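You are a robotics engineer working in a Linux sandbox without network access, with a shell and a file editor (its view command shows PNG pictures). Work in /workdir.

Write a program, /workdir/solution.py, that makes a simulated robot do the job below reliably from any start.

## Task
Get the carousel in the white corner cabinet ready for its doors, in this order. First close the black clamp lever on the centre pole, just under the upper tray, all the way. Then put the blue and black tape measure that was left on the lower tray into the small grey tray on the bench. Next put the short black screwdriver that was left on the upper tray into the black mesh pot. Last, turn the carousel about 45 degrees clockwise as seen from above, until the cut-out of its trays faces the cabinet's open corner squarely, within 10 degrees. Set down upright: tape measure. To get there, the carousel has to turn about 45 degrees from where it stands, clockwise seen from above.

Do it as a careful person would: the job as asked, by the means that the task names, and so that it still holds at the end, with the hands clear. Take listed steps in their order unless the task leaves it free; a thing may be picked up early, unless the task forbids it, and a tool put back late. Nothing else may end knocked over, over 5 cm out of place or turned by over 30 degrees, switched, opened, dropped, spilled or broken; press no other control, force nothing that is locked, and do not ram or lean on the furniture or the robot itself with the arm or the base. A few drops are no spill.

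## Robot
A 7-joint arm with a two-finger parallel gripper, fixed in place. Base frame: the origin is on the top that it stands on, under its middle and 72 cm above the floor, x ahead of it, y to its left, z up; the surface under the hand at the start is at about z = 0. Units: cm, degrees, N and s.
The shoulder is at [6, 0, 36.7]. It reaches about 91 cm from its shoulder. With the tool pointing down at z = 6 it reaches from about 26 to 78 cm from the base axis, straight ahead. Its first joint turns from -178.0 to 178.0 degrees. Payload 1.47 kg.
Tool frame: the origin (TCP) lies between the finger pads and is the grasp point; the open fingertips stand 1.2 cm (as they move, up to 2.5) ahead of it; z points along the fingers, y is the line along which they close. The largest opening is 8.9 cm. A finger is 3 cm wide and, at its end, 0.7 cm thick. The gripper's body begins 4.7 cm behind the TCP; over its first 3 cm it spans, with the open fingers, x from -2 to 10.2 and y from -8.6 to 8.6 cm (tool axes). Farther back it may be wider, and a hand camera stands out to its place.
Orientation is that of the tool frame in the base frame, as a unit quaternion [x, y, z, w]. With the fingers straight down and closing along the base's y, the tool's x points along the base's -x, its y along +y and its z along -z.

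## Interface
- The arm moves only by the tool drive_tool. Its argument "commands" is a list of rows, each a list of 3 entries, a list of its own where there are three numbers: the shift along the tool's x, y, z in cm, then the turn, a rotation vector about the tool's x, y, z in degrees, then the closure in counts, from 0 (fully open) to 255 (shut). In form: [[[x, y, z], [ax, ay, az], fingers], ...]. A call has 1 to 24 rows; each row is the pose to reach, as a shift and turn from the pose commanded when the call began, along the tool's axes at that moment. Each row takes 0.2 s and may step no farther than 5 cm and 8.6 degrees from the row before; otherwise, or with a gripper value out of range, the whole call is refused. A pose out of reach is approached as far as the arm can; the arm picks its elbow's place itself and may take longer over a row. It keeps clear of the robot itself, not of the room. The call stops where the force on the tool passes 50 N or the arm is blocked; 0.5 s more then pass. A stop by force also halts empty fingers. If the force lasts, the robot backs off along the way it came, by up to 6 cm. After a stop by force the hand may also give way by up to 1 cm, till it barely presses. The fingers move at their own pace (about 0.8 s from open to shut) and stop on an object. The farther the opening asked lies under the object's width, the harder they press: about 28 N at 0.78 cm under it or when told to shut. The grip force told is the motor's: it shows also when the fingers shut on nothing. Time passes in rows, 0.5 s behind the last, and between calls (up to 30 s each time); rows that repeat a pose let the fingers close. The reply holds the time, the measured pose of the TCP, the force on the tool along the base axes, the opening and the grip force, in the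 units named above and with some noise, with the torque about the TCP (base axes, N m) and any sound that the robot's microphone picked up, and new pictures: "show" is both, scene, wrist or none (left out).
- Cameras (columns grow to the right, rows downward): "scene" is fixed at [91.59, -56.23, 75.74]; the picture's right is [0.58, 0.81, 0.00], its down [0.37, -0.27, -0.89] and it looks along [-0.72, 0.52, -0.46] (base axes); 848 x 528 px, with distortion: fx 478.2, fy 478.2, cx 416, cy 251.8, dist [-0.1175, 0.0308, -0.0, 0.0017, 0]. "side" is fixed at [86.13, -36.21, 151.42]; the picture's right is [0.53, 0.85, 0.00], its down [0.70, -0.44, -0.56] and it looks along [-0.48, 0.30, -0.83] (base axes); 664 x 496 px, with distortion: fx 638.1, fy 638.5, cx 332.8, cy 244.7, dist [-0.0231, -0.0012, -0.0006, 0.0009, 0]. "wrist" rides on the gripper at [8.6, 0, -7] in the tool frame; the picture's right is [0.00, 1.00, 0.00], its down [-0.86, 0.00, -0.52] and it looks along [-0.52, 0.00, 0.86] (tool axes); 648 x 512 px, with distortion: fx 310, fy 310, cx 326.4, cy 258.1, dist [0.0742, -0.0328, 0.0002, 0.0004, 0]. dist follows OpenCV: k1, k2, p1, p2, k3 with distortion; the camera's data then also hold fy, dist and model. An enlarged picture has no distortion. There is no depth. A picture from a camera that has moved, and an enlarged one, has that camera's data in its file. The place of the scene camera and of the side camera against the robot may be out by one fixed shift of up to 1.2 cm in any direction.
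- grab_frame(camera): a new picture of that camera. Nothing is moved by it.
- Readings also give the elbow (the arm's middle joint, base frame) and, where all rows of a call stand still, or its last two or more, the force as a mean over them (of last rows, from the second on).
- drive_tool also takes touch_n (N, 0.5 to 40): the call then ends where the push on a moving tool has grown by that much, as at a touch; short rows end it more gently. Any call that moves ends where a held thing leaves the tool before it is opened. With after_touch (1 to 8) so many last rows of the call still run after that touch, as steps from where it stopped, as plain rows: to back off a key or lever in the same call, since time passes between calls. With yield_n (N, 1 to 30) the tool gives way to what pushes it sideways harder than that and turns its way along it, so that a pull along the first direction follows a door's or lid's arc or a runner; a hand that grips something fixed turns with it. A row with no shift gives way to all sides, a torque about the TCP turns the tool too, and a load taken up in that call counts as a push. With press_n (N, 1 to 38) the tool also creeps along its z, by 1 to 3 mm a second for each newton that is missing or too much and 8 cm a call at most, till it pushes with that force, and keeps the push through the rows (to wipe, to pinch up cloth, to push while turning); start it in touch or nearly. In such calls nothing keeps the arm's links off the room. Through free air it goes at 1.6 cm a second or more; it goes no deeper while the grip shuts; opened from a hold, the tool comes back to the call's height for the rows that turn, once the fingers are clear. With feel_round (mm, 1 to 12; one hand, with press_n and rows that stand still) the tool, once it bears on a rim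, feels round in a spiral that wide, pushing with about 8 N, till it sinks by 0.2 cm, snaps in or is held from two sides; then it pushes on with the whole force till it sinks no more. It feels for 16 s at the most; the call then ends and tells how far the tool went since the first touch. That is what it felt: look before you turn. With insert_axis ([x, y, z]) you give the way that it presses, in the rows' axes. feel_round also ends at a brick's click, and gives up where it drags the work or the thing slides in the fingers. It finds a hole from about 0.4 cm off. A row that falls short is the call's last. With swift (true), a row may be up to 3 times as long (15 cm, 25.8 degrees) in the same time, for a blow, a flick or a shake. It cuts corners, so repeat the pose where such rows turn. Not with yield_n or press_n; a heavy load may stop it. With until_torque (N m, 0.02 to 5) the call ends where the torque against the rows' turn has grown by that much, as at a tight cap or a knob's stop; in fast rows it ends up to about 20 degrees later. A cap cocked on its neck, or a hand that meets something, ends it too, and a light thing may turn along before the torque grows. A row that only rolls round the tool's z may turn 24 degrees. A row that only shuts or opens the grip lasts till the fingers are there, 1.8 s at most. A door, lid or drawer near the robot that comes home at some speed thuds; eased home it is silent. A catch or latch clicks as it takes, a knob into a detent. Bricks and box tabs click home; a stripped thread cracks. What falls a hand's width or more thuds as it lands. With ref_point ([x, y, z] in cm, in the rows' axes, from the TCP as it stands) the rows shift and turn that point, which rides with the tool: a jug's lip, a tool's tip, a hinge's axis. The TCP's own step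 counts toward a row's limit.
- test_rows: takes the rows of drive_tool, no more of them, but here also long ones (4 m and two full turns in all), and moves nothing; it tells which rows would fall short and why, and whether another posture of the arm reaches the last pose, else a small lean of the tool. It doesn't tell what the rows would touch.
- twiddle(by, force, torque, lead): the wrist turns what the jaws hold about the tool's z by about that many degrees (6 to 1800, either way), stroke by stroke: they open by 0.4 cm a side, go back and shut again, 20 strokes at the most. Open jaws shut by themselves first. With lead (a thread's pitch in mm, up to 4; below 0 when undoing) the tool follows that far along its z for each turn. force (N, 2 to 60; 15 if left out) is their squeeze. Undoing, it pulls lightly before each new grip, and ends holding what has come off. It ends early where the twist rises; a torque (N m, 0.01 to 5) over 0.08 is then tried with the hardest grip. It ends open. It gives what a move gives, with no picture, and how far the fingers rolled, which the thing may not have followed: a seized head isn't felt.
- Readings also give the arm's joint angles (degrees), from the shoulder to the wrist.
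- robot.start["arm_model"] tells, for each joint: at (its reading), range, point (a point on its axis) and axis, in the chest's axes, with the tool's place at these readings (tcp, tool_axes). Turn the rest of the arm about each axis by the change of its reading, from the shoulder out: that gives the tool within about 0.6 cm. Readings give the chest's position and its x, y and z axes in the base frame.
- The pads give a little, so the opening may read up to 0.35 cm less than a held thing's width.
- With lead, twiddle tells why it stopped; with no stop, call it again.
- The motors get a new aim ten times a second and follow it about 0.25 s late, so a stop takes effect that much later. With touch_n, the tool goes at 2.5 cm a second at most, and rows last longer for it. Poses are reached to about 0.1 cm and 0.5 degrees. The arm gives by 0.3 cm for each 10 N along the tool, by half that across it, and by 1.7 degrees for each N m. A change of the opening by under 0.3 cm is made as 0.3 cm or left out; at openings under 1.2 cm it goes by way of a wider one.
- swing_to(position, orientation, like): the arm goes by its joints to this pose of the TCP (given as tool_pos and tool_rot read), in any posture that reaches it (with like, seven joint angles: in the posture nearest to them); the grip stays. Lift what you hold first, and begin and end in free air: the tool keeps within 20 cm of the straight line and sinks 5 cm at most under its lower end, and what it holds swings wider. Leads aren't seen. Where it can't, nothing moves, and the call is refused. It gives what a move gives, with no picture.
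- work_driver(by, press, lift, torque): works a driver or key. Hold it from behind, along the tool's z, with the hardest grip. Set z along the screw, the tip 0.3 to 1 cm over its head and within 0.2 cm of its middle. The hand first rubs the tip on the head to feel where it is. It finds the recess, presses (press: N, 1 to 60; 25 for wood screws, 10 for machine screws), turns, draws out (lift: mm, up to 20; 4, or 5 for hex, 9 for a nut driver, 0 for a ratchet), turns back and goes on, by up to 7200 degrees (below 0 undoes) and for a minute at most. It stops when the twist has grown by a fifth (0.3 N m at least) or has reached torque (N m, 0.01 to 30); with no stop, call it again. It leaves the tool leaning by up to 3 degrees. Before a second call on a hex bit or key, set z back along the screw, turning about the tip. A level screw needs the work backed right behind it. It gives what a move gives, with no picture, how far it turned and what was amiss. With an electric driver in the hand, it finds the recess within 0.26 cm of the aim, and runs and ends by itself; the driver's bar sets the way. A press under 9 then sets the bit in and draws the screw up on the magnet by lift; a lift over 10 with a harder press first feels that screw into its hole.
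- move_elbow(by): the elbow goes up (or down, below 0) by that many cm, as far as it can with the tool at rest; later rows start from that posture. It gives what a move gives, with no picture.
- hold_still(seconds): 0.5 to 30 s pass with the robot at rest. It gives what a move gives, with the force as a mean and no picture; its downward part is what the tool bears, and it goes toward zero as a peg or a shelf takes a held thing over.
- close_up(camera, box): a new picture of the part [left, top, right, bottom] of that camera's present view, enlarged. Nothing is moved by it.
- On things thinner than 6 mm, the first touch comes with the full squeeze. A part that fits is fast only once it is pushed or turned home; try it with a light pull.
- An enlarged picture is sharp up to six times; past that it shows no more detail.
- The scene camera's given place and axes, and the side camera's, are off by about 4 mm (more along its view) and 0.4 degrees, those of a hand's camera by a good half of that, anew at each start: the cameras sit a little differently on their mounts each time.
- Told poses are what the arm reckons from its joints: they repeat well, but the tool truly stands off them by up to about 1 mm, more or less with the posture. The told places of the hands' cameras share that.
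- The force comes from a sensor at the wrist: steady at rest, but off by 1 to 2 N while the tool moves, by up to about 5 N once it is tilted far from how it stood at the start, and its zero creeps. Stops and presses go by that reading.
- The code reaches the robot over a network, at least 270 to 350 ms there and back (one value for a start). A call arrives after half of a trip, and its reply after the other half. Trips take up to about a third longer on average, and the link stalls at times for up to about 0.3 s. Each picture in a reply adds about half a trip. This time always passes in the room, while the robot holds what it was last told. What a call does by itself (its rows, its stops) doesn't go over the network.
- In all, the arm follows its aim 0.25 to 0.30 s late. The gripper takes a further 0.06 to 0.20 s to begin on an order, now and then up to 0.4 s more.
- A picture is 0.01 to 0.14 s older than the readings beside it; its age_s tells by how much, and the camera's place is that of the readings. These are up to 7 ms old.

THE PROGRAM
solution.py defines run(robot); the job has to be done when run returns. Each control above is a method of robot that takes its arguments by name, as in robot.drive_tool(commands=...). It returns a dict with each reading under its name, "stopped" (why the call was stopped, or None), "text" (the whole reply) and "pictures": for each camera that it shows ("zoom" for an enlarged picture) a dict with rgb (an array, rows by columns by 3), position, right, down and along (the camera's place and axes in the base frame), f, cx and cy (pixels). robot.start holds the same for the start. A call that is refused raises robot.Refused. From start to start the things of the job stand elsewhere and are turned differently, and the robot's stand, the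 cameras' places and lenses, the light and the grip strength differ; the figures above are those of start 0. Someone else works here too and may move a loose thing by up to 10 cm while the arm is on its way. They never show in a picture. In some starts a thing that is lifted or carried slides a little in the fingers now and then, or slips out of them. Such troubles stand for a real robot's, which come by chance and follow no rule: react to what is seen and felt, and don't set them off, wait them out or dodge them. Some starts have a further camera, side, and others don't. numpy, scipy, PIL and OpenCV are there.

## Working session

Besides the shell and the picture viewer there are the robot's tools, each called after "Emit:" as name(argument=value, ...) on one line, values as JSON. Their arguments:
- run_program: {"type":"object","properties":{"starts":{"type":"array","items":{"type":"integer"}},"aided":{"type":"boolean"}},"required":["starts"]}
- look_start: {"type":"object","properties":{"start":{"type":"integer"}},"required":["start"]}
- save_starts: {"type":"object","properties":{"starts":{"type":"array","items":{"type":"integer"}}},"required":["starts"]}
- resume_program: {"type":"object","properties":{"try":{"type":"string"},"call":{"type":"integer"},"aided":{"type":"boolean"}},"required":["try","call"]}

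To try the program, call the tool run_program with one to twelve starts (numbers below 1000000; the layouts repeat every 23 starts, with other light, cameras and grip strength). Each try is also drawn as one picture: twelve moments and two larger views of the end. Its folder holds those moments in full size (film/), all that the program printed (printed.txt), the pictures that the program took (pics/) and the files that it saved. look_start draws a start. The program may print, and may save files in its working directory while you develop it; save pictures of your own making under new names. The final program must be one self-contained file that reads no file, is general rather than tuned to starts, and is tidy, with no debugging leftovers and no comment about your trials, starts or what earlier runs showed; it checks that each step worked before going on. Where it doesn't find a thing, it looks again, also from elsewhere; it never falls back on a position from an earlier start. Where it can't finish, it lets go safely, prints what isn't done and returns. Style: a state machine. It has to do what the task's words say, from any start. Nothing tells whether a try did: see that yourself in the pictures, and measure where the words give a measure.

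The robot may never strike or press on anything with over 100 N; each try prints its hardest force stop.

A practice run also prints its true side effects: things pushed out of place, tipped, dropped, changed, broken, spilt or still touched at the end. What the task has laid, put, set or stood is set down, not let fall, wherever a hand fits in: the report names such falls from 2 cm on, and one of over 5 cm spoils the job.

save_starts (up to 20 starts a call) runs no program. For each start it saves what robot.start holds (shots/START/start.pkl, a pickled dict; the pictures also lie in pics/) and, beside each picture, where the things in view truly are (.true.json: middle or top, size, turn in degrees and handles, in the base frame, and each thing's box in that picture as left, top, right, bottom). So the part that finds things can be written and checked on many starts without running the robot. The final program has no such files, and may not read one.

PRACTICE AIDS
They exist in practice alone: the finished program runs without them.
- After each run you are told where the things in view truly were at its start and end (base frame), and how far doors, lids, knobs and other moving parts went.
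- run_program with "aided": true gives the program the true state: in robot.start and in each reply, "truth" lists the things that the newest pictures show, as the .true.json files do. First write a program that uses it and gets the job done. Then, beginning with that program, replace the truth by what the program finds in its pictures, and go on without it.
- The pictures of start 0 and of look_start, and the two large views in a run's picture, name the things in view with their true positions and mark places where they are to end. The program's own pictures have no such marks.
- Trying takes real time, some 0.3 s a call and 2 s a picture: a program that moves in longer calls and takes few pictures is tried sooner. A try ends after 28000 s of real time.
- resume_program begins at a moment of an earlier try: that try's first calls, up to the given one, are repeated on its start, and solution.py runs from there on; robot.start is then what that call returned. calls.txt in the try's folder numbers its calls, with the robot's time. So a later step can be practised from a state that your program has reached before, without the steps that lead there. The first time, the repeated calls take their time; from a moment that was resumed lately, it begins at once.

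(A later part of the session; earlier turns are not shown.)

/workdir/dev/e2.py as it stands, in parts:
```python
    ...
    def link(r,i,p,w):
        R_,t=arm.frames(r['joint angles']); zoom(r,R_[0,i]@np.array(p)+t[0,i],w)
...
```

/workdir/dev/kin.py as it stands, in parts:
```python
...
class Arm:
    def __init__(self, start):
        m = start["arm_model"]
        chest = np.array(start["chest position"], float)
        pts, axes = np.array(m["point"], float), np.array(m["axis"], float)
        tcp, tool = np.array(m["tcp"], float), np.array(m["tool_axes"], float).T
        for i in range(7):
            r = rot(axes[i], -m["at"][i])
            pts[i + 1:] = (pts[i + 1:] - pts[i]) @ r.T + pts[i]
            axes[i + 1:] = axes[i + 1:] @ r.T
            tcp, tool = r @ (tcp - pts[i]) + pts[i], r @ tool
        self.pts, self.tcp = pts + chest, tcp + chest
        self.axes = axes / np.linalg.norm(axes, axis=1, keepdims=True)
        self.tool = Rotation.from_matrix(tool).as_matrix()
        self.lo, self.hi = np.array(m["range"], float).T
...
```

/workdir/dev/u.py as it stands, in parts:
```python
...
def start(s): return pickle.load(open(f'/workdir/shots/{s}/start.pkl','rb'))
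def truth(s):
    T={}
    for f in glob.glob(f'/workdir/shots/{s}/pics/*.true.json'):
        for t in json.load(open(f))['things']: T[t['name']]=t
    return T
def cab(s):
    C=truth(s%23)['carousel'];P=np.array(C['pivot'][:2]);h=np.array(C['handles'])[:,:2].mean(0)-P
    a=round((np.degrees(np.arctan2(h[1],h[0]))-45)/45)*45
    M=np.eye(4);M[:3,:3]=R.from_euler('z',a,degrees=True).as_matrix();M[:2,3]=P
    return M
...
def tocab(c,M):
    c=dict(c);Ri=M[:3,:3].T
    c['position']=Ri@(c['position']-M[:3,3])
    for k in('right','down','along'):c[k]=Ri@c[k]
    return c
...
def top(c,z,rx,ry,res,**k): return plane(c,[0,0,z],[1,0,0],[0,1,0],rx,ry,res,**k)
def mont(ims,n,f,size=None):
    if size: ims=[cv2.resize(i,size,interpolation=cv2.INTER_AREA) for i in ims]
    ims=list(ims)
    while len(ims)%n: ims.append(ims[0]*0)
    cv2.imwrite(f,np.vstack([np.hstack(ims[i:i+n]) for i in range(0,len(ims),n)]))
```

View /workdir/m3.png

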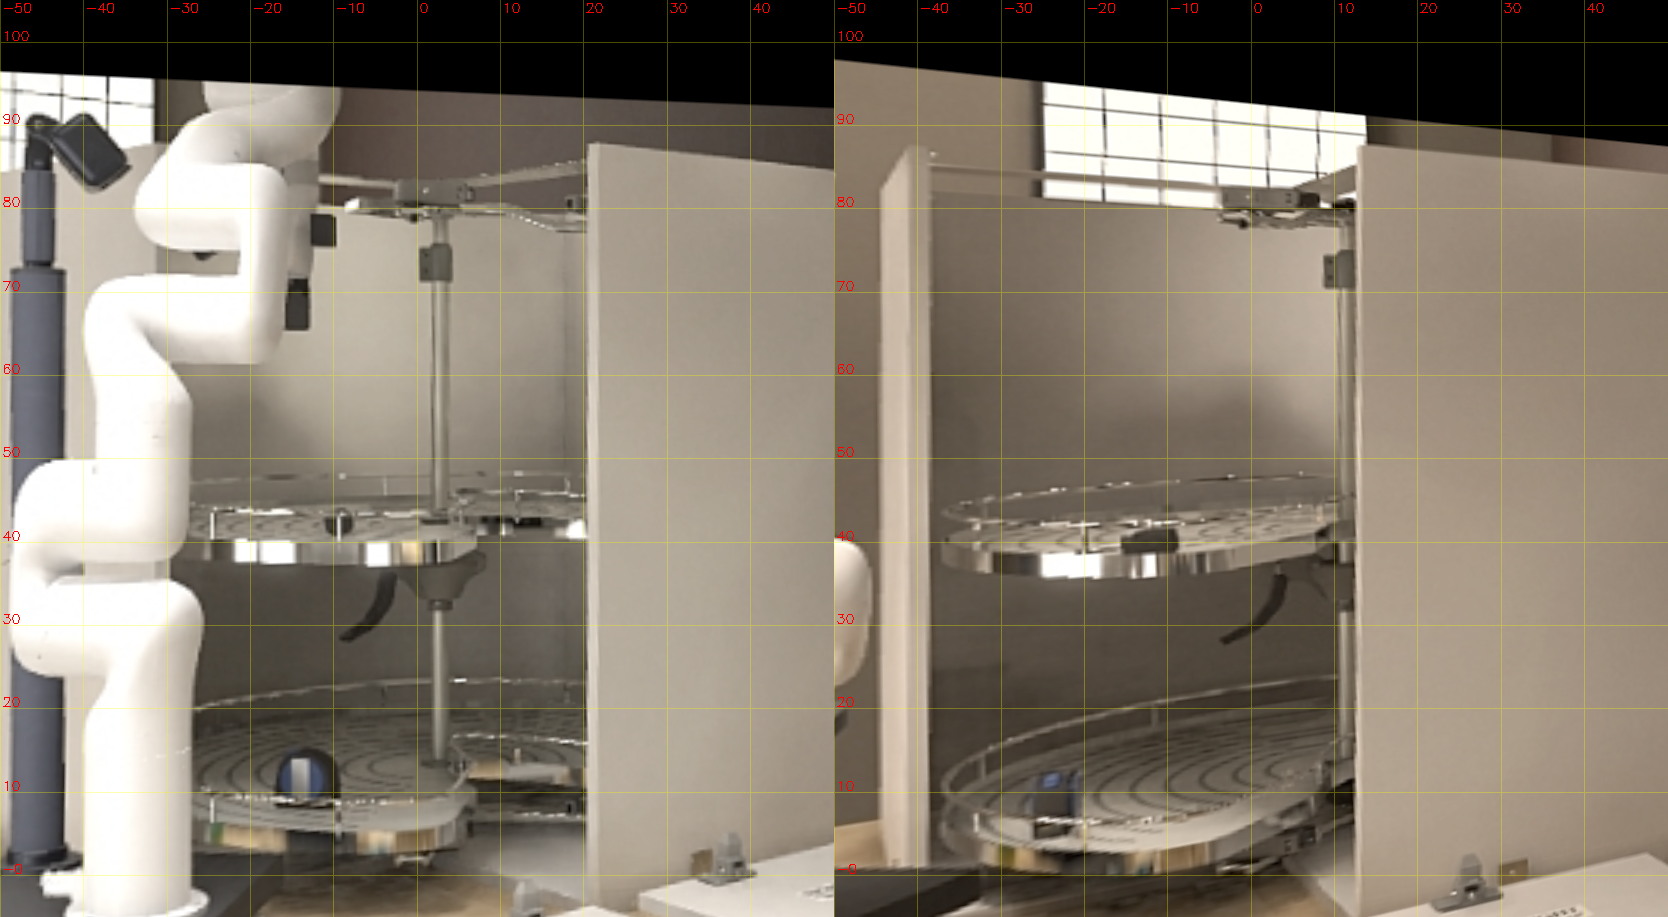

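View /workdir/m.png

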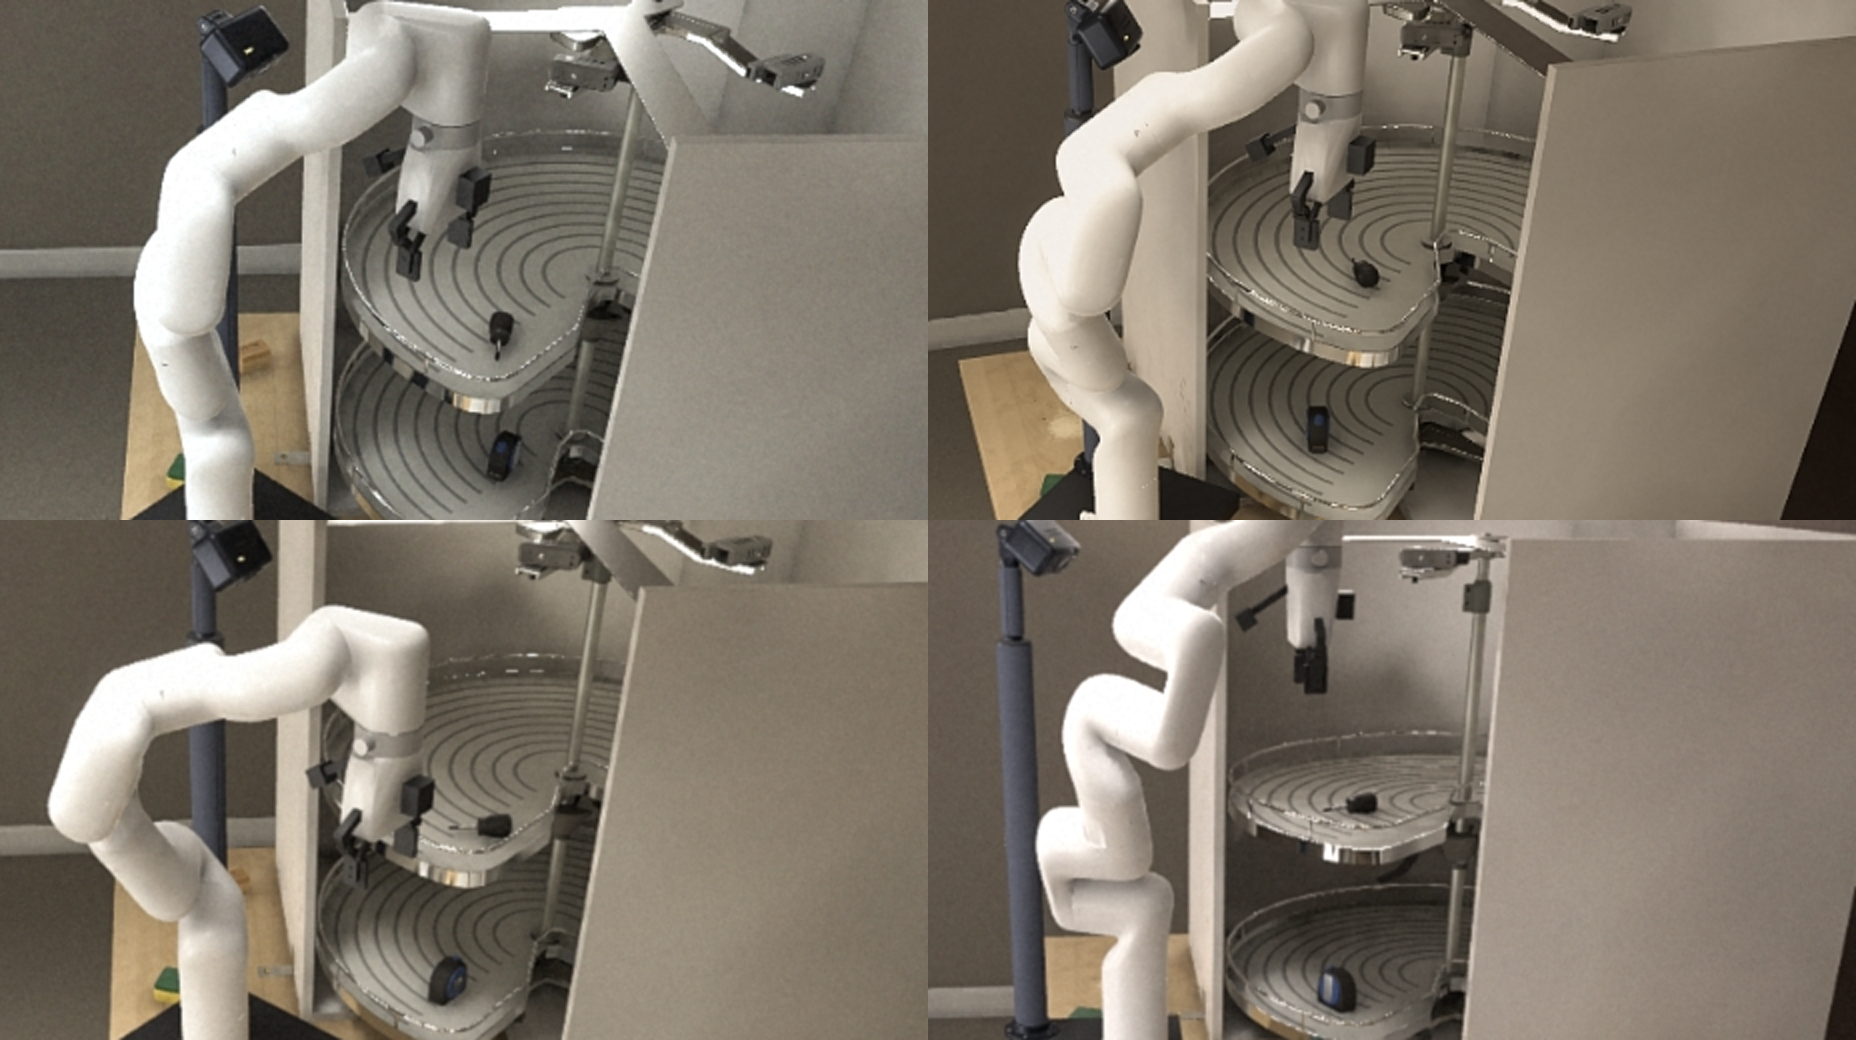

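```bash
mkdir -p /workdir/src; cd /workdir/src; cat > a_geom.py <<'E'
"""Get the corner cabinet's carousel ready for its doors.

A state machine closes the clamp lever, moves the tape measure to the grey tray and the
screwdriver to the mesh pot, and turns the carousel square. The program knows the shapes of
the things and of the arm; where they are it finds in its pictures. Units: cm, degrees, N.
"""
import itertools

import cv2
import numpy as np
from scipy.optimize import least_squares, minimize
from scipy.spatial.transform import Rotation

X, Y, Z = np.eye(3)


# ---------------------------------------------------------------- geometry

def unit(v):
    v = np.asarray(v, float)
    return v / np.linalg.norm(v, axis=-1, keepdims=True)


def rot(axis, degrees):
    """Rotation matrix about an axis, or a stack of them for an array of angles."""
    x, y, z = unit(axis)
    k = np.array([[0, -z, y], [z, 0, -x], [-y, x, 0]])
    a = np.radians(degrees)[..., None, None]
    return np.eye(3) + np.sin(a) * k + (1 - np.cos(a)) * (k @ k)


def heading(degrees):
    a = np.radians(degrees)
    return np.stack([np.cos(a), np.sin(a), np.zeros_like(a)], -1)


def bearing(v):
    return np.degrees(np.arctan2(v[1], v[0]))


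def wrap(degrees, period=360):
    return (degrees + period / 2) % period - period / 2


def frame(origin, axes=np.eye(3)):
    pose = np.eye(4)
    pose[:3, :3], pose[:3, 3] = axes, origin
    return pose


def flat_frame(x, y, yaw, z=0.0):
    return frame([x, y, z], rot(Z, yaw))


def tool_frame(tcp, along, closing):
    """Tool pose whose fingers point along one direction and close along another."""
    z = unit(along)
    y = unit(closing - z * (closing @ z))
    return frame(tcp, np.column_stack([np.cross(y, z), y, z]))


def shifted(pose, by):
    return frame(pose[:3, 3] + by, pose[:3, :3])


def backed_off(pose, by):
    return shifted(pose, -by * pose[:3, 2])


def to_base(pose, points):
    return np.asarray(points, float) @ pose[:3, :3].T + pose[:3, 3]


def to_local(pose, points):
    return (np.asarray(points, float) - pose[:3, 3]) @ pose[:3, :3]


def offset(a, b):
    """Shift and rotation vector that lead from pose a to pose b, in a's axes."""
    step = np.linalg.inv(a) @ b
    return step[:3, 3], Rotation.from_matrix(step[:3, :3]).as_rotvec(degrees=True)


def between(a, b, step=1.5, turn=5.0):
    """Poses along the straight way from a to b, without a."""
    shift, spin = offset(a, b)
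    n = int(np.ceil(max(np.linalg.norm(shift) / step, np.linalg.norm(spin) / turn, 1)))
    return [a @ frame(shift * t, Rotation.from_rotvec(spin * t, degrees=True).as_matrix())
            for t in np.arange(1, n + 1) / n]


def arc(radius, first, last, count, z=0.0):
    return radius * heading(np.linspace(first, last, count)) + z * Z


def beyond(*excess):
    """Signed distance to a solid from the amounts by which each of its sides is passed."""
    outside = np.sqrt(sum(np.maximum(e, 0) ** 2 for e in excess))
    return outside + np.minimum(np.maximum.reduce(excess), 0)


def box_distance(p, low, high):
    return beyond(*[np.maximum(low[i] - p[..., i], p[..., i] - high[i]) for i in range(3)])


def post_distance(p, x, y, radius, low, high):
    return beyond(np.hypot(p[..., 0] - x, p[..., 1] - y) - radius,
                  np.maximum(low - p[..., 2], p[..., 2] - high))


def rod_distance(p, a, b, radius):
    a, b = np.asarray(a, float), np.asarray(b, float)
    t = np.clip((p - a) @ (b - a) / ((b - a) @ (b - a)), 0, 1)
    return np.linalg.norm(p - a - t[..., None] * (b - a), axis=-1) - radius


E
cat > b_shapes.py <<'E'
# ---------------------------------------------------------------- shapes
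# Cabinet frame: origin on the bench under the pole, x out through the open corner.
# Carousel frame: the same origin, x through the middle of the trays' cut-out.

LOWER_TRAY, UPPER_TRAY = 9.4, 40.9
TRAY_RADIUS, TRAY_DEPTH, RAIL_HEIGHT = 40.7, 2.3, 4.3
RIB_RADII, RIB_END = np.arange(9.0, 37.1, 3.5), 49.7
POLE_RADIUS = 1.25
PANEL_INNER, PANEL_OUTER, PANEL_FRONT, PANEL_BACK, PANEL_TOP = 41.9, 43.7, 8.9, -44.0, 85.0
LEVER_BEARING, LEVER_PIVOT, LEVER_TRAVEL = -93.0, np.array([7.4, 34.6]), 70.0
LEVER_SPINE = np.array([[7.6, 34.6], [8.1, 31.3], [10.3, 28.2], [13.9, 26.9]])
BIN_HALF, BIN_HEIGHT, BIN_FLOOR = np.array([5.2, 7.2]), 4.6, 0.3
POT_RADIUS, POT_HEIGHT, POT_FLOOR = 4.0, 9.8, 0.5
STAND_LOW, STAND_HIGH, MAST = (-14, -13.2, 0), (14, 21.2, 10), (-9.5, 16.5)


def tray_outline():
    """The rim of a carousel tray, in the carousel frame."""
    edge = [(3.9, 3.9), (6.5, 3.9), (19.5, 9.3), (34.0, 9.3), (36.6, 8.8), (38.8, 7.2), (40.2, 4.6)]
    half = np.column_stack([edge, np.zeros(len(edge))]) @ rot(Z, -45).T
    half = np.vstack([half, arc(TRAY_RADIUS, -43, -180, 56)])
    return np.vstack([half, half[-2:0:-1] * [1, -1, 1]])


def rim_distance_map(reach=70, cell=0.2):
    size = int(2 * reach / cell) + 1
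    inside = np.zeros((size, size), np.uint8)
    cv2.fillPoly(inside, [np.round((tray_outline()[:, :2] + reach) / cell).astype(np.int32)], 1)
    table = cell * (cv2.distanceTransform(1 - inside, cv2.DIST_L2, 5)
                    - cv2.distanceTransform(inside, cv2.DIST_L2, 5))

    def look_up(p):
        i = np.clip((p[..., :2] + reach) / cell + 0.5, 0, size - 1).astype(int)
        return table[i[..., 1], i[..., 0]]
    return look_up


rim_distance = rim_distance_map()


def lever_points(points, opening):
    """Points (radius, height) of the open lever at another opening, in the carousel frame."""
    a = np.radians(LEVER_TRAVEL - opening)
    turn = np.array([[np.cos(a), np.sin(a)], [-np.sin(a), np.cos(a)]])
    r, z = ((np.asarray(points) - LEVER_PIVOT) @ turn.T + LEVER_PIVOT).T
    return r[..., None] * heading(LEVER_BEARING) + z[..., None] * Z


# Balls that cover the arm's links, with all joints at zero: link, x, y, z, radius.
LINK_BALLS = np.array([
    (0, 6, 0, 14, 5.0), (0, 6, 0, 19, 4.8), (0, 6, 0, 24, 4.8), (0, 6, 0, 29, 4.9),
    (0, 6, -1, 36, 5.1), (0, 6, 3, 36.7, 5.0),
    (1, 6, 7.3, 36.7, 5.4), (1, 6, 7.3, 42, 5.3), (1, 6, 7.3, 47, 5.2), (1, 6, 0, 47, 4.9),
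    (1, 6, 0, 52, 4.6), (1, 6, 0, 56, 4.5),
    (2, 6.8, 0, 60, 4.5), (2, 9, 1, 63.5, 4.5), (2, 11.25, 1.5, 66, 4.8), (2, 11.25, -3, 66, 4.4),
    (3, 11.25, -7.3, 66, 4.7), (3, 7.4, -7.2, 70, 4.2), (3, 3.5, -6.6, 74, 4.6), (3, 3.5, -3, 74, 4.3),
    (3, 3.5, 0.3, 74, 4.6), (3, 3.5, 0, 79, 4.4), (3, 3.5, 0, 83, 4.4),
    (4, 3.5, -0.5, 86.5, 4.4), (4, 3.5, -4.5, 90.5, 3.9), (4, 3.5, -6.6, 95, 3.7),
    (4, 3.5, -6.2, 100.25, 4.4), (4, 3.5, -2.5, 100.25, 4.1),
    (5, 3.5, 0.3, 100.25, 4.3), (5, -0.4, 0, 100.6, 4.1), (5, -4.2, 0, 100.3, 4.4), (5, -3.6, 0, 104.5, 4.2)])

# Balls that cover the gripper's body and what is mounted on it, in the tool frame.
BODY_BALLS = np.array(
    [(0, 0, -16.5, 4.0), (0, -4.4, -16.5, 1.4), (-4.2, 0, -8.8, 1.9), (-4.2, 0, -10.8, 1.9),
     (9.3, 0, -8.2, 2.4), (6.2, 0, -10.6, 1.3)]
    + [(0, y, -13, 3.8) for y in (-1.2, 1.2)] + [(0, y, -9.7, 3.2) for y in (-2.1, 2.1)]
    + [(x, y, -6.3, 1.9) for x in (-0.9, 0.9) for y in (-3.5, -1.2, 1.2, 3.5)])
FULL_OPENING = 8.89


def finger_reach(opening):
    """How far the fingertips stand ahead of the TCP."""
    return np.interp(opening, [0, 3.7, 6.0, 7.5, FULL_OPENING], [2.5, 2.4, 2.1, 1.7, 1.2])


def finger_balls(opening):
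    half, tip = opening / 2, finger_reach(opening)
    knee = [np.interp(opening, [0, 3.7, FULL_OPENING], v) for v in ([4.3, 6.0, 7.8], [-4.4, -5.0, -6.8])]
    balls = [(x, half + 0.33, tip - back, 0.4) for x in (-1.25, 1.25) for back in (0.35, 1.5, 2.6, 3.7)]
    balls += [(0, half + 0.33, tip - 0.35, 0.4), (0, half + 0.6, tip - 1.4, 0.8), (0, half + 0.6, tip - 2.9, 0.8)]
    balls += [(x, half + 0.9, tip - 4.6, 0.9) for x in (-0.7, 0.7)]
    balls += [(0, half + 2.4, tip - 6.0, 1.2), (0, *knee, 1.2)]
    return np.vstack([balls, np.array(balls) * [1, -1, 1, 1]])


E
cat > c_plan.py <<'E'
# ---------------------------------------------------------------- planning

class Room:
    """What the arm has to keep clear of. Things are named so that a step can leave some out."""

    def __init__(self):
        self.cabinet = None
        self.turn = 0.0
        self.lever_opening = LEVER_TRAVEL
        self.things = {}

    @property
    def carousel(self):
        return self.cabinet @ flat_frame(0, 0, self.turn)

    def over_bench(self, points):
        """How far points lie inside the bench's front edge."""
        return BENCH_EDGE - to_local(self.cabinet, points) @ heading(-45)

    def distance(self, points, without=()):
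        c = to_local(self.cabinet, points)
        mirrored = np.stack([c[..., 0], np.abs(c[..., 1]), c[..., 2]], -1) @ rot(Z, -45)
        bench = c @ rot(Z, -45)
        parts = [
            c[..., 2],
            box_distance(points, STAND_LOW, STAND_HIGH),
            post_distance(points, *MAST, 3.0, 0, 92),
            post_distance(points, MAST[0] + 4, MAST[1] - 1, 8.0, 76, 92),
            box_distance(mirrored, (PANEL_BACK, PANEL_INNER, 0), (PANEL_FRONT, PANEL_OUTER, PANEL_TOP)),
            box_distance(mirrored, (PANEL_BACK, -3, 82), (PANEL_FRONT, PANEL_OUTER, PANEL_TOP)),
            box_distance(mirrored, (PANEL_BACK, -3, 0), (PANEL_FRONT, PANEL_OUTER, 2.5)),
            post_distance(c, 0, 0, 27, 77.5, PANEL_TOP),
            post_distance(c, 0, 0, 3.2, 70, PANEL_TOP)]
        parts += [box_distance(bench, low, high) for low, high in BENCH_CLUTTER]
        if "hub" not in without:
            parts += [post_distance(c, 0, 0, POLE_RADIUS + 0.1, 0, PANEL_TOP),
                      post_distance(c, 0, 0, 3.6, 29, 39), post_distance(c, 0, 0, 6.0, 32, 39),
                      post_distance(c, 0, 0, 8.6, 34, 39)]
        t = to_local(self.carousel, points)
        if "trays" not in without:
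            rim, z = rim_distance(t), t[..., 2]
            for level in (LOWER_TRAY, UPPER_TRAY):
                parts += [beyond(rim, np.maximum(level - TRAY_DEPTH - z, z - level)),
                          beyond(np.abs(rim + 0.9) - 0.9, np.maximum(level - z, z - level - RAIL_HEIGHT - 0.5))]
        if "lever" not in without:
            spine = lever_points(LEVER_SPINE, self.lever_opening)
            parts += [rod_distance(t, a, b, 1.0) for a, b in zip(spine, spine[1:])]
        parts += [distance(points) for name, distance in self.things.items() if name not in without]
        return np.minimum.reduce(parts)


class Arm:
    """Kinematics, from the robot's own arm model. All methods take stacks of postures."""

    def __init__(self, start):
        model = start["arm_model"]
        points, axes = np.array(model["point"], float), unit(model["axis"])
        tcp, tool = np.array(model["tcp"], float), np.array(model["tool_axes"], float).T
        for i in range(7):
            back = rot(axes[i], -model["at"][i])
            points[i + 1:] = (points[i + 1:] - points[i]) @ back.T + points[i]
            axes[i + 1:] = axes[i + 1:] @ back.T
            tcp, tool = back @ (tcp - points[i]) + points[i], back @ tool
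        chest = np.array(start["chest position"], float)
        self.points, self.axes = points + chest, axes
        self.tool = frame(tcp + chest, Rotation.from_matrix(tool).as_matrix())
        self.low, self.high = np.array(model["range"], float).T + [[4], [-4]]

    def links(self, q):
        q = np.atleast_2d(q)
        joints = np.tile(np.eye(4), (7, len(q), 1, 1))
        for i in range(7):
            turn = rot(self.axes[i], q[:, i])
            joints[i, :, :3, :3], joints[i, :, :3, 3] = turn, self.points[i] - turn @ self.points[i]
            if i:
                joints[i] = joints[i - 1] @ joints[i]
        return joints

    def pose(self, q):
        return self.links(q)[6] @ self.tool

    def reach(self, poses, seeds, rounds=40):
        """Postures near the seeds that reach the poses, and which of them do."""
        q = np.array(np.atleast_2d(seeds), float)
        poses = np.broadcast_to(poses, (len(q), 4, 4))
        left = np.arange(len(q))
        for _ in range(rounds):
            links = self.links(q[left])
            tool, goal = links[6] @ self.tool, poses[left]
            spin = Rotation.from_matrix(goal[:, :3, :3] @ tool[:, :3, :3].transpose(0, 2, 1)).as_rotvec()
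            error = np.hstack([goal[:, :3, 3] - tool[:, :3, 3], 25 * spin])
            size = np.linalg.norm(error, axis=1)
            axes = np.einsum("knij,kj->nki", links[..., :3, :3], self.axes)
            at = np.einsum("knij,kj->nki", links[..., :3, :3], self.points) + links[..., :3, 3].transpose(1, 0, 2)
            jacobian = np.concatenate([np.cross(axes, tool[:, None, :3, 3] - at), 25 * axes], 2)
            normal = jacobian.transpose(0, 2, 1) @ jacobian + (0.5 + size)[:, None, None] * np.eye(6)
            step = np.degrees(jacobian @ np.linalg.solve(normal, error[..., None]))[..., 0]
            step *= np.minimum(1, 30 / (np.abs(step).max(1, keepdims=True) + 1e-9))
            q[left] = np.clip(q[left] + step, self.low, self.high)
            left = left[size > 0.03]
            if not len(left):
                break
        reached = np.ones(len(q), bool)
        reached[left] = False
        return q, reached


class Planner:
    """Finds postures and joint paths that keep the arm, the hand and its load in free air."""

    ARM_MARGIN, BODY_MARGIN = 1.5, 0.5
    JOINT_WEIGHT = np.array([1.2, 1.2, 1.0, 1.0, 0.6, 0.6, 0.3])

    def __init__(self, arm, room):
        self.arm, self.room = arm, room
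        self.random = np.random.default_rng(0)
        self.link = LINK_BALLS[:, 0].astype(int)
        z = LINK_BALLS[:, 3]
        self.folding = np.nonzero((self.link[:, None] <= 1) & (z[None] > 78) & (z[None] - z[:, None] > 33))

    def hand_balls(self, opening, load):
        body = BODY_BALLS + [0, 0, 0, self.BODY_MARGIN]
        return np.vstack([body, finger_balls(opening)] + ([] if load is None else [load]))

    def hand_clearance(self, poses, opening, load=None, without=()):
        balls, poses = self.hand_balls(opening, load), np.asarray(poses)
        points = balls[:, :3] @ poses[..., :3, :3].swapaxes(-1, -2) + poses[..., None, :3, 3]
        return (self.room.distance(points, without) - balls[:, 3]).min(-1)

    def arm_clearance(self, q, opening, load=None):
        """Room left round the links, and between the robot's own parts."""
        links = self.arm.links(q)
        own = links[self.link]
        points = (np.einsum("knij,kj->kni", own[..., :3, :3], LINK_BALLS[:, 1:4]) + own[..., :3, 3]).swapaxes(0, 1)
        radius, moving = LINK_BALLS[:, 4], self.link > 0
        gaps = [self.room.distance(points[:, moving]) - radius[moving] - self.ARM_MARGIN]
        i, j = self.folding
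        gaps.append(np.linalg.norm(points[:, i] - points[:, j], axis=-1) - radius[i] - radius[j] - 1.0)
        tool = links[6] @ self.arm.tool
        balls = self.hand_balls(opening, load)
        balls = balls[(balls[:, 3] > 0.7) & (balls[:, 2] > -12)]
        local = (points[:, self.link <= 3] - tool[:, None, :3, 3]) @ tool[:, :3, :3]
        square = (local ** 2).sum(-1)[..., None] + (balls[:, :3] ** 2).sum(-1) - 2 * local @ balls[:, :3].T
        gaps.append((np.sqrt(np.maximum(square, 0)) - balls[:, 3]).min(-1) - radius[self.link <= 3] - 1.5)
        return np.hstack(gaps).min(1)

    def clearance(self, q, opening, load=None, without=()):
        return np.minimum(self.arm_clearance(q, opening, load),
                          self.hand_clearance(self.arm.pose(q), opening, load, without))

    def effort(self, a, b):
        return np.linalg.norm((a - b) * self.JOINT_WEIGHT, axis=-1)

    def follow(self, q, poses, opening, load=None):
        """Drive postures through tool poses as the arm would: last postures and least clearance."""
        q = np.atleast_2d(q)
        least = np.full(len(q), np.inf)
        for pose in poses:
            after, reached = self.arm.reach(pose, q, 8)
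            smooth = reached & (np.abs(after - q).max(1) < 20)
            limits = np.minimum(after - self.arm.low, self.arm.high - after).min(1) / 2 - 0.5
            least = np.minimum(least, np.minimum(self.arm_clearance(after, opening, load), limits))
            least[~smooth] = -9
            q = after
        return q, least

    def postures(self, poses, near, opening, load=None, tries=24):
        """Postures that reach the poses with the links clear, and the index of each one's pose."""
        poses = np.asarray(poses).reshape(-1, 4, 4)
        index = np.repeat(np.arange(len(poses)), tries)
        wrist = poses[index, :3, 3] - 24 * poses[index, :3, 2] - self.arm.points[0]
        seeds = self.random.uniform([-70, -30, -110, 30, -170, -60, -170], [70, 100, 110, 160, 170, 150, 170],
                                    (len(index), 7))
        seeds[:, 0] += bearing(wrist.T)
        seeds[::6] = near + self.random.normal(0, 15, seeds[::6].shape)
        seeds[::tries] = near
        q, good = self.arm.reach(poses[index], np.clip(seeds, self.arm.low, self.arm.high))
        good &= (np.abs(q[:, 0]) < 150) & (np.abs(q[:, 2]) < 140) & (q[:, 1] > -60) & (q[:, 3] > 22)
        q, index = q[good], index[good]
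        good = self.arm_clearance(q, opening, load) > 0
        return q[good], index[good]

    def path(self, start, goal, opening, load=None, allowed=None, margin=2.0, rounds=500):
        """Joint waypoints from start to goal, or None. Near its ends the margin tapers."""
        ends = np.array([start, goal], float)
        spare = np.minimum(self.clearance(ends, opening, load) - 0.15, margin)

        def free_run(a, b):
            """The share of the way from a to b that is free."""
            n = int(self.effort(a, b) / 2.0) + 2
            q = a + np.linspace(0, 1, n + 1)[1:, None] * (b - a)
            needed = np.minimum(margin, (spare + 0.04 * self.effort(q[:, None], ends)).min(1))
            good = self.clearance(q, opening, load) >= needed
            if allowed:
                good &= allowed(self.arm.pose(q))
            return 1.0 if good.all() else max(np.argmin(good) - 1, 0) / n

        way = list(ends) if free_run(*ends) == 1 else self.connect(ends, free_run, rounds)
        return None if way is None else self.shorten(way, free_run)

    def connect(self, ends, free_run, rounds):
        """Grow a random tree from each end until the two meet."""
        nodes, parents = [[ends[0]], [ends[1]]], [[None], [None]]

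        def grow(side, target, longest):
            lengths = self.effort(np.array(nodes[side]), target)
            i = int(np.argmin(lengths))
            step = (target - nodes[side][i]) * min(1, longest / (lengths[i] + 1e-9))
            share = free_run(nodes[side][i], nodes[side][i] + step)
            if share:
                nodes[side].append(nodes[side][i] + share * step)
                parents[side].append(i)
            return share

        def branch(side):
            i = len(nodes[side]) - 1
            while i is not None:
                yield nodes[side][i]
                i = parents[side][i]

        for k in range(rounds):
            side = k % 2
            middle = ends[0] + self.random.uniform() * (ends[1] - ends[0])
            target = middle + self.random.normal(0, self.random.uniform(12, 30 + k / 8), 7)
            if grow(side, np.clip(target, self.arm.low, self.arm.high), 45):
                if grow(1 - side, nodes[side][-1], np.inf) == 1:
                    return list(branch(0))[::-1] + list(branch(1))[1:]
        return None

    def shorten(self, way, free_run):
        for _ in range(40 if len(way) > 2 else 0):
            i, j = np.sort(self.random.choice(len(way) - 1, 2, replace=False))
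            a, b = (way[k] + self.random.uniform() * (way[k + 1] - way[k]) for k in (i, j))
            if free_run(a, b) == 1:
                way = way[:i + 1] + [a, b] + way[j + 1:]
        short, i = [way[0]], 0
        while i < len(way) - 1:
            i = next(j for j in range(len(way) - 1, i, -1) if j == i + 1 or free_run(way[i], way[j]) == 1)
            short.append(way[i])
        return short


E
cd ../dev; cat > v3.py <<'E'
from u import *
ims=[]
for s,c,z in ((18,'wrist',6.0),(3,'wrist',6.0)):
    Mb=cab(s)@np.block([[R.from_euler('z',-45,degrees=True).as_matrix(),np.zeros((3,1))],[np.zeros((1,3)),np.ones((1,1))]])
    ims.append(top(tocab(start(s)['pictures'][c],Mb),z,(-30,95),(10,140),.14))
mont(ims,2,'/workdir/m.png')
for s in range(23):
    Mb=cab(s)@np.block([[R.from_euler('z',-45,degrees=True).as_matrix(),np.zeros((3,1))],[np.zeros((1,3)),np.ones((1,1))]])
    T=truth(s);f=lambda p:(np.array(p)-Mb[:3,3])@Mb[:3,:3]
    print(s,f(T['pen pot']['centre'])[:2],f(T['grey fittings tray']['top'])[:2],f([6,0,0])[:2])
E
python3 v3.py
```

```text
0 [70.36 54.38] [63.64 72.41] [59.75 38.25]
1 [68.66 56.36] [66.96 76.58] [59.75 28.21]
2 [69.37 49.85] [71.06 63.71] [59.75 33.3 ]
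3 [64.7  61.59] [66.89 82.87] [59.75 38.25]
4 [66.82 62.72] [62.65 82.17] [59.75 38.25]
5 [69.51 53.67] [61.59 75.45] [59.75 33.3 ]
6 [70.43 58.83] [68.52 81.39] [59.75 38.25]
7 [67.39 53.53] [66.61 73.82] [59.75 28.21]
8 [66.96 65.55] [69.86 81.32] [59.75 38.25]
9 [67.95 57.2 ] [58.34 74.6 ] [59.75 38.25]
10 [69.93 50.84] [60.46 67.25] [59.75 28.21]
11 [68.31 58.69] [60.46 83.23] [59.75 33.3 ]
12 [68.59 59.26] [70.64 81.39] [59.75 38.25]
13 [70.85 60.67] [68.87 80.61] [59.75 43.2 ]
14 [59.3 61.3] [59.7 83.1] [58. 39.]
15 [66.11 60.03] [67.88 85.14] [59.75 38.25]
16 [58.97 50.35] [57.98 76.08] [59.75 28.21]
17 [72.2  58.62] [62.15 79.83] [59.75 28.21]
18 [61.4 65.1] [63.7 79.6] [58. 34.]
19 [61.09 59.11] [69.72 76.51] [59.75 38.25]
20 [71.21 56.21] [63.36 79.2 ] [59.75 38.25]
21 [63.36 47.94] [60.95 72.12] [59.75 28.21]
22 [59.04 63.  ] [70.22 78.14] [59.75 38.25]
```

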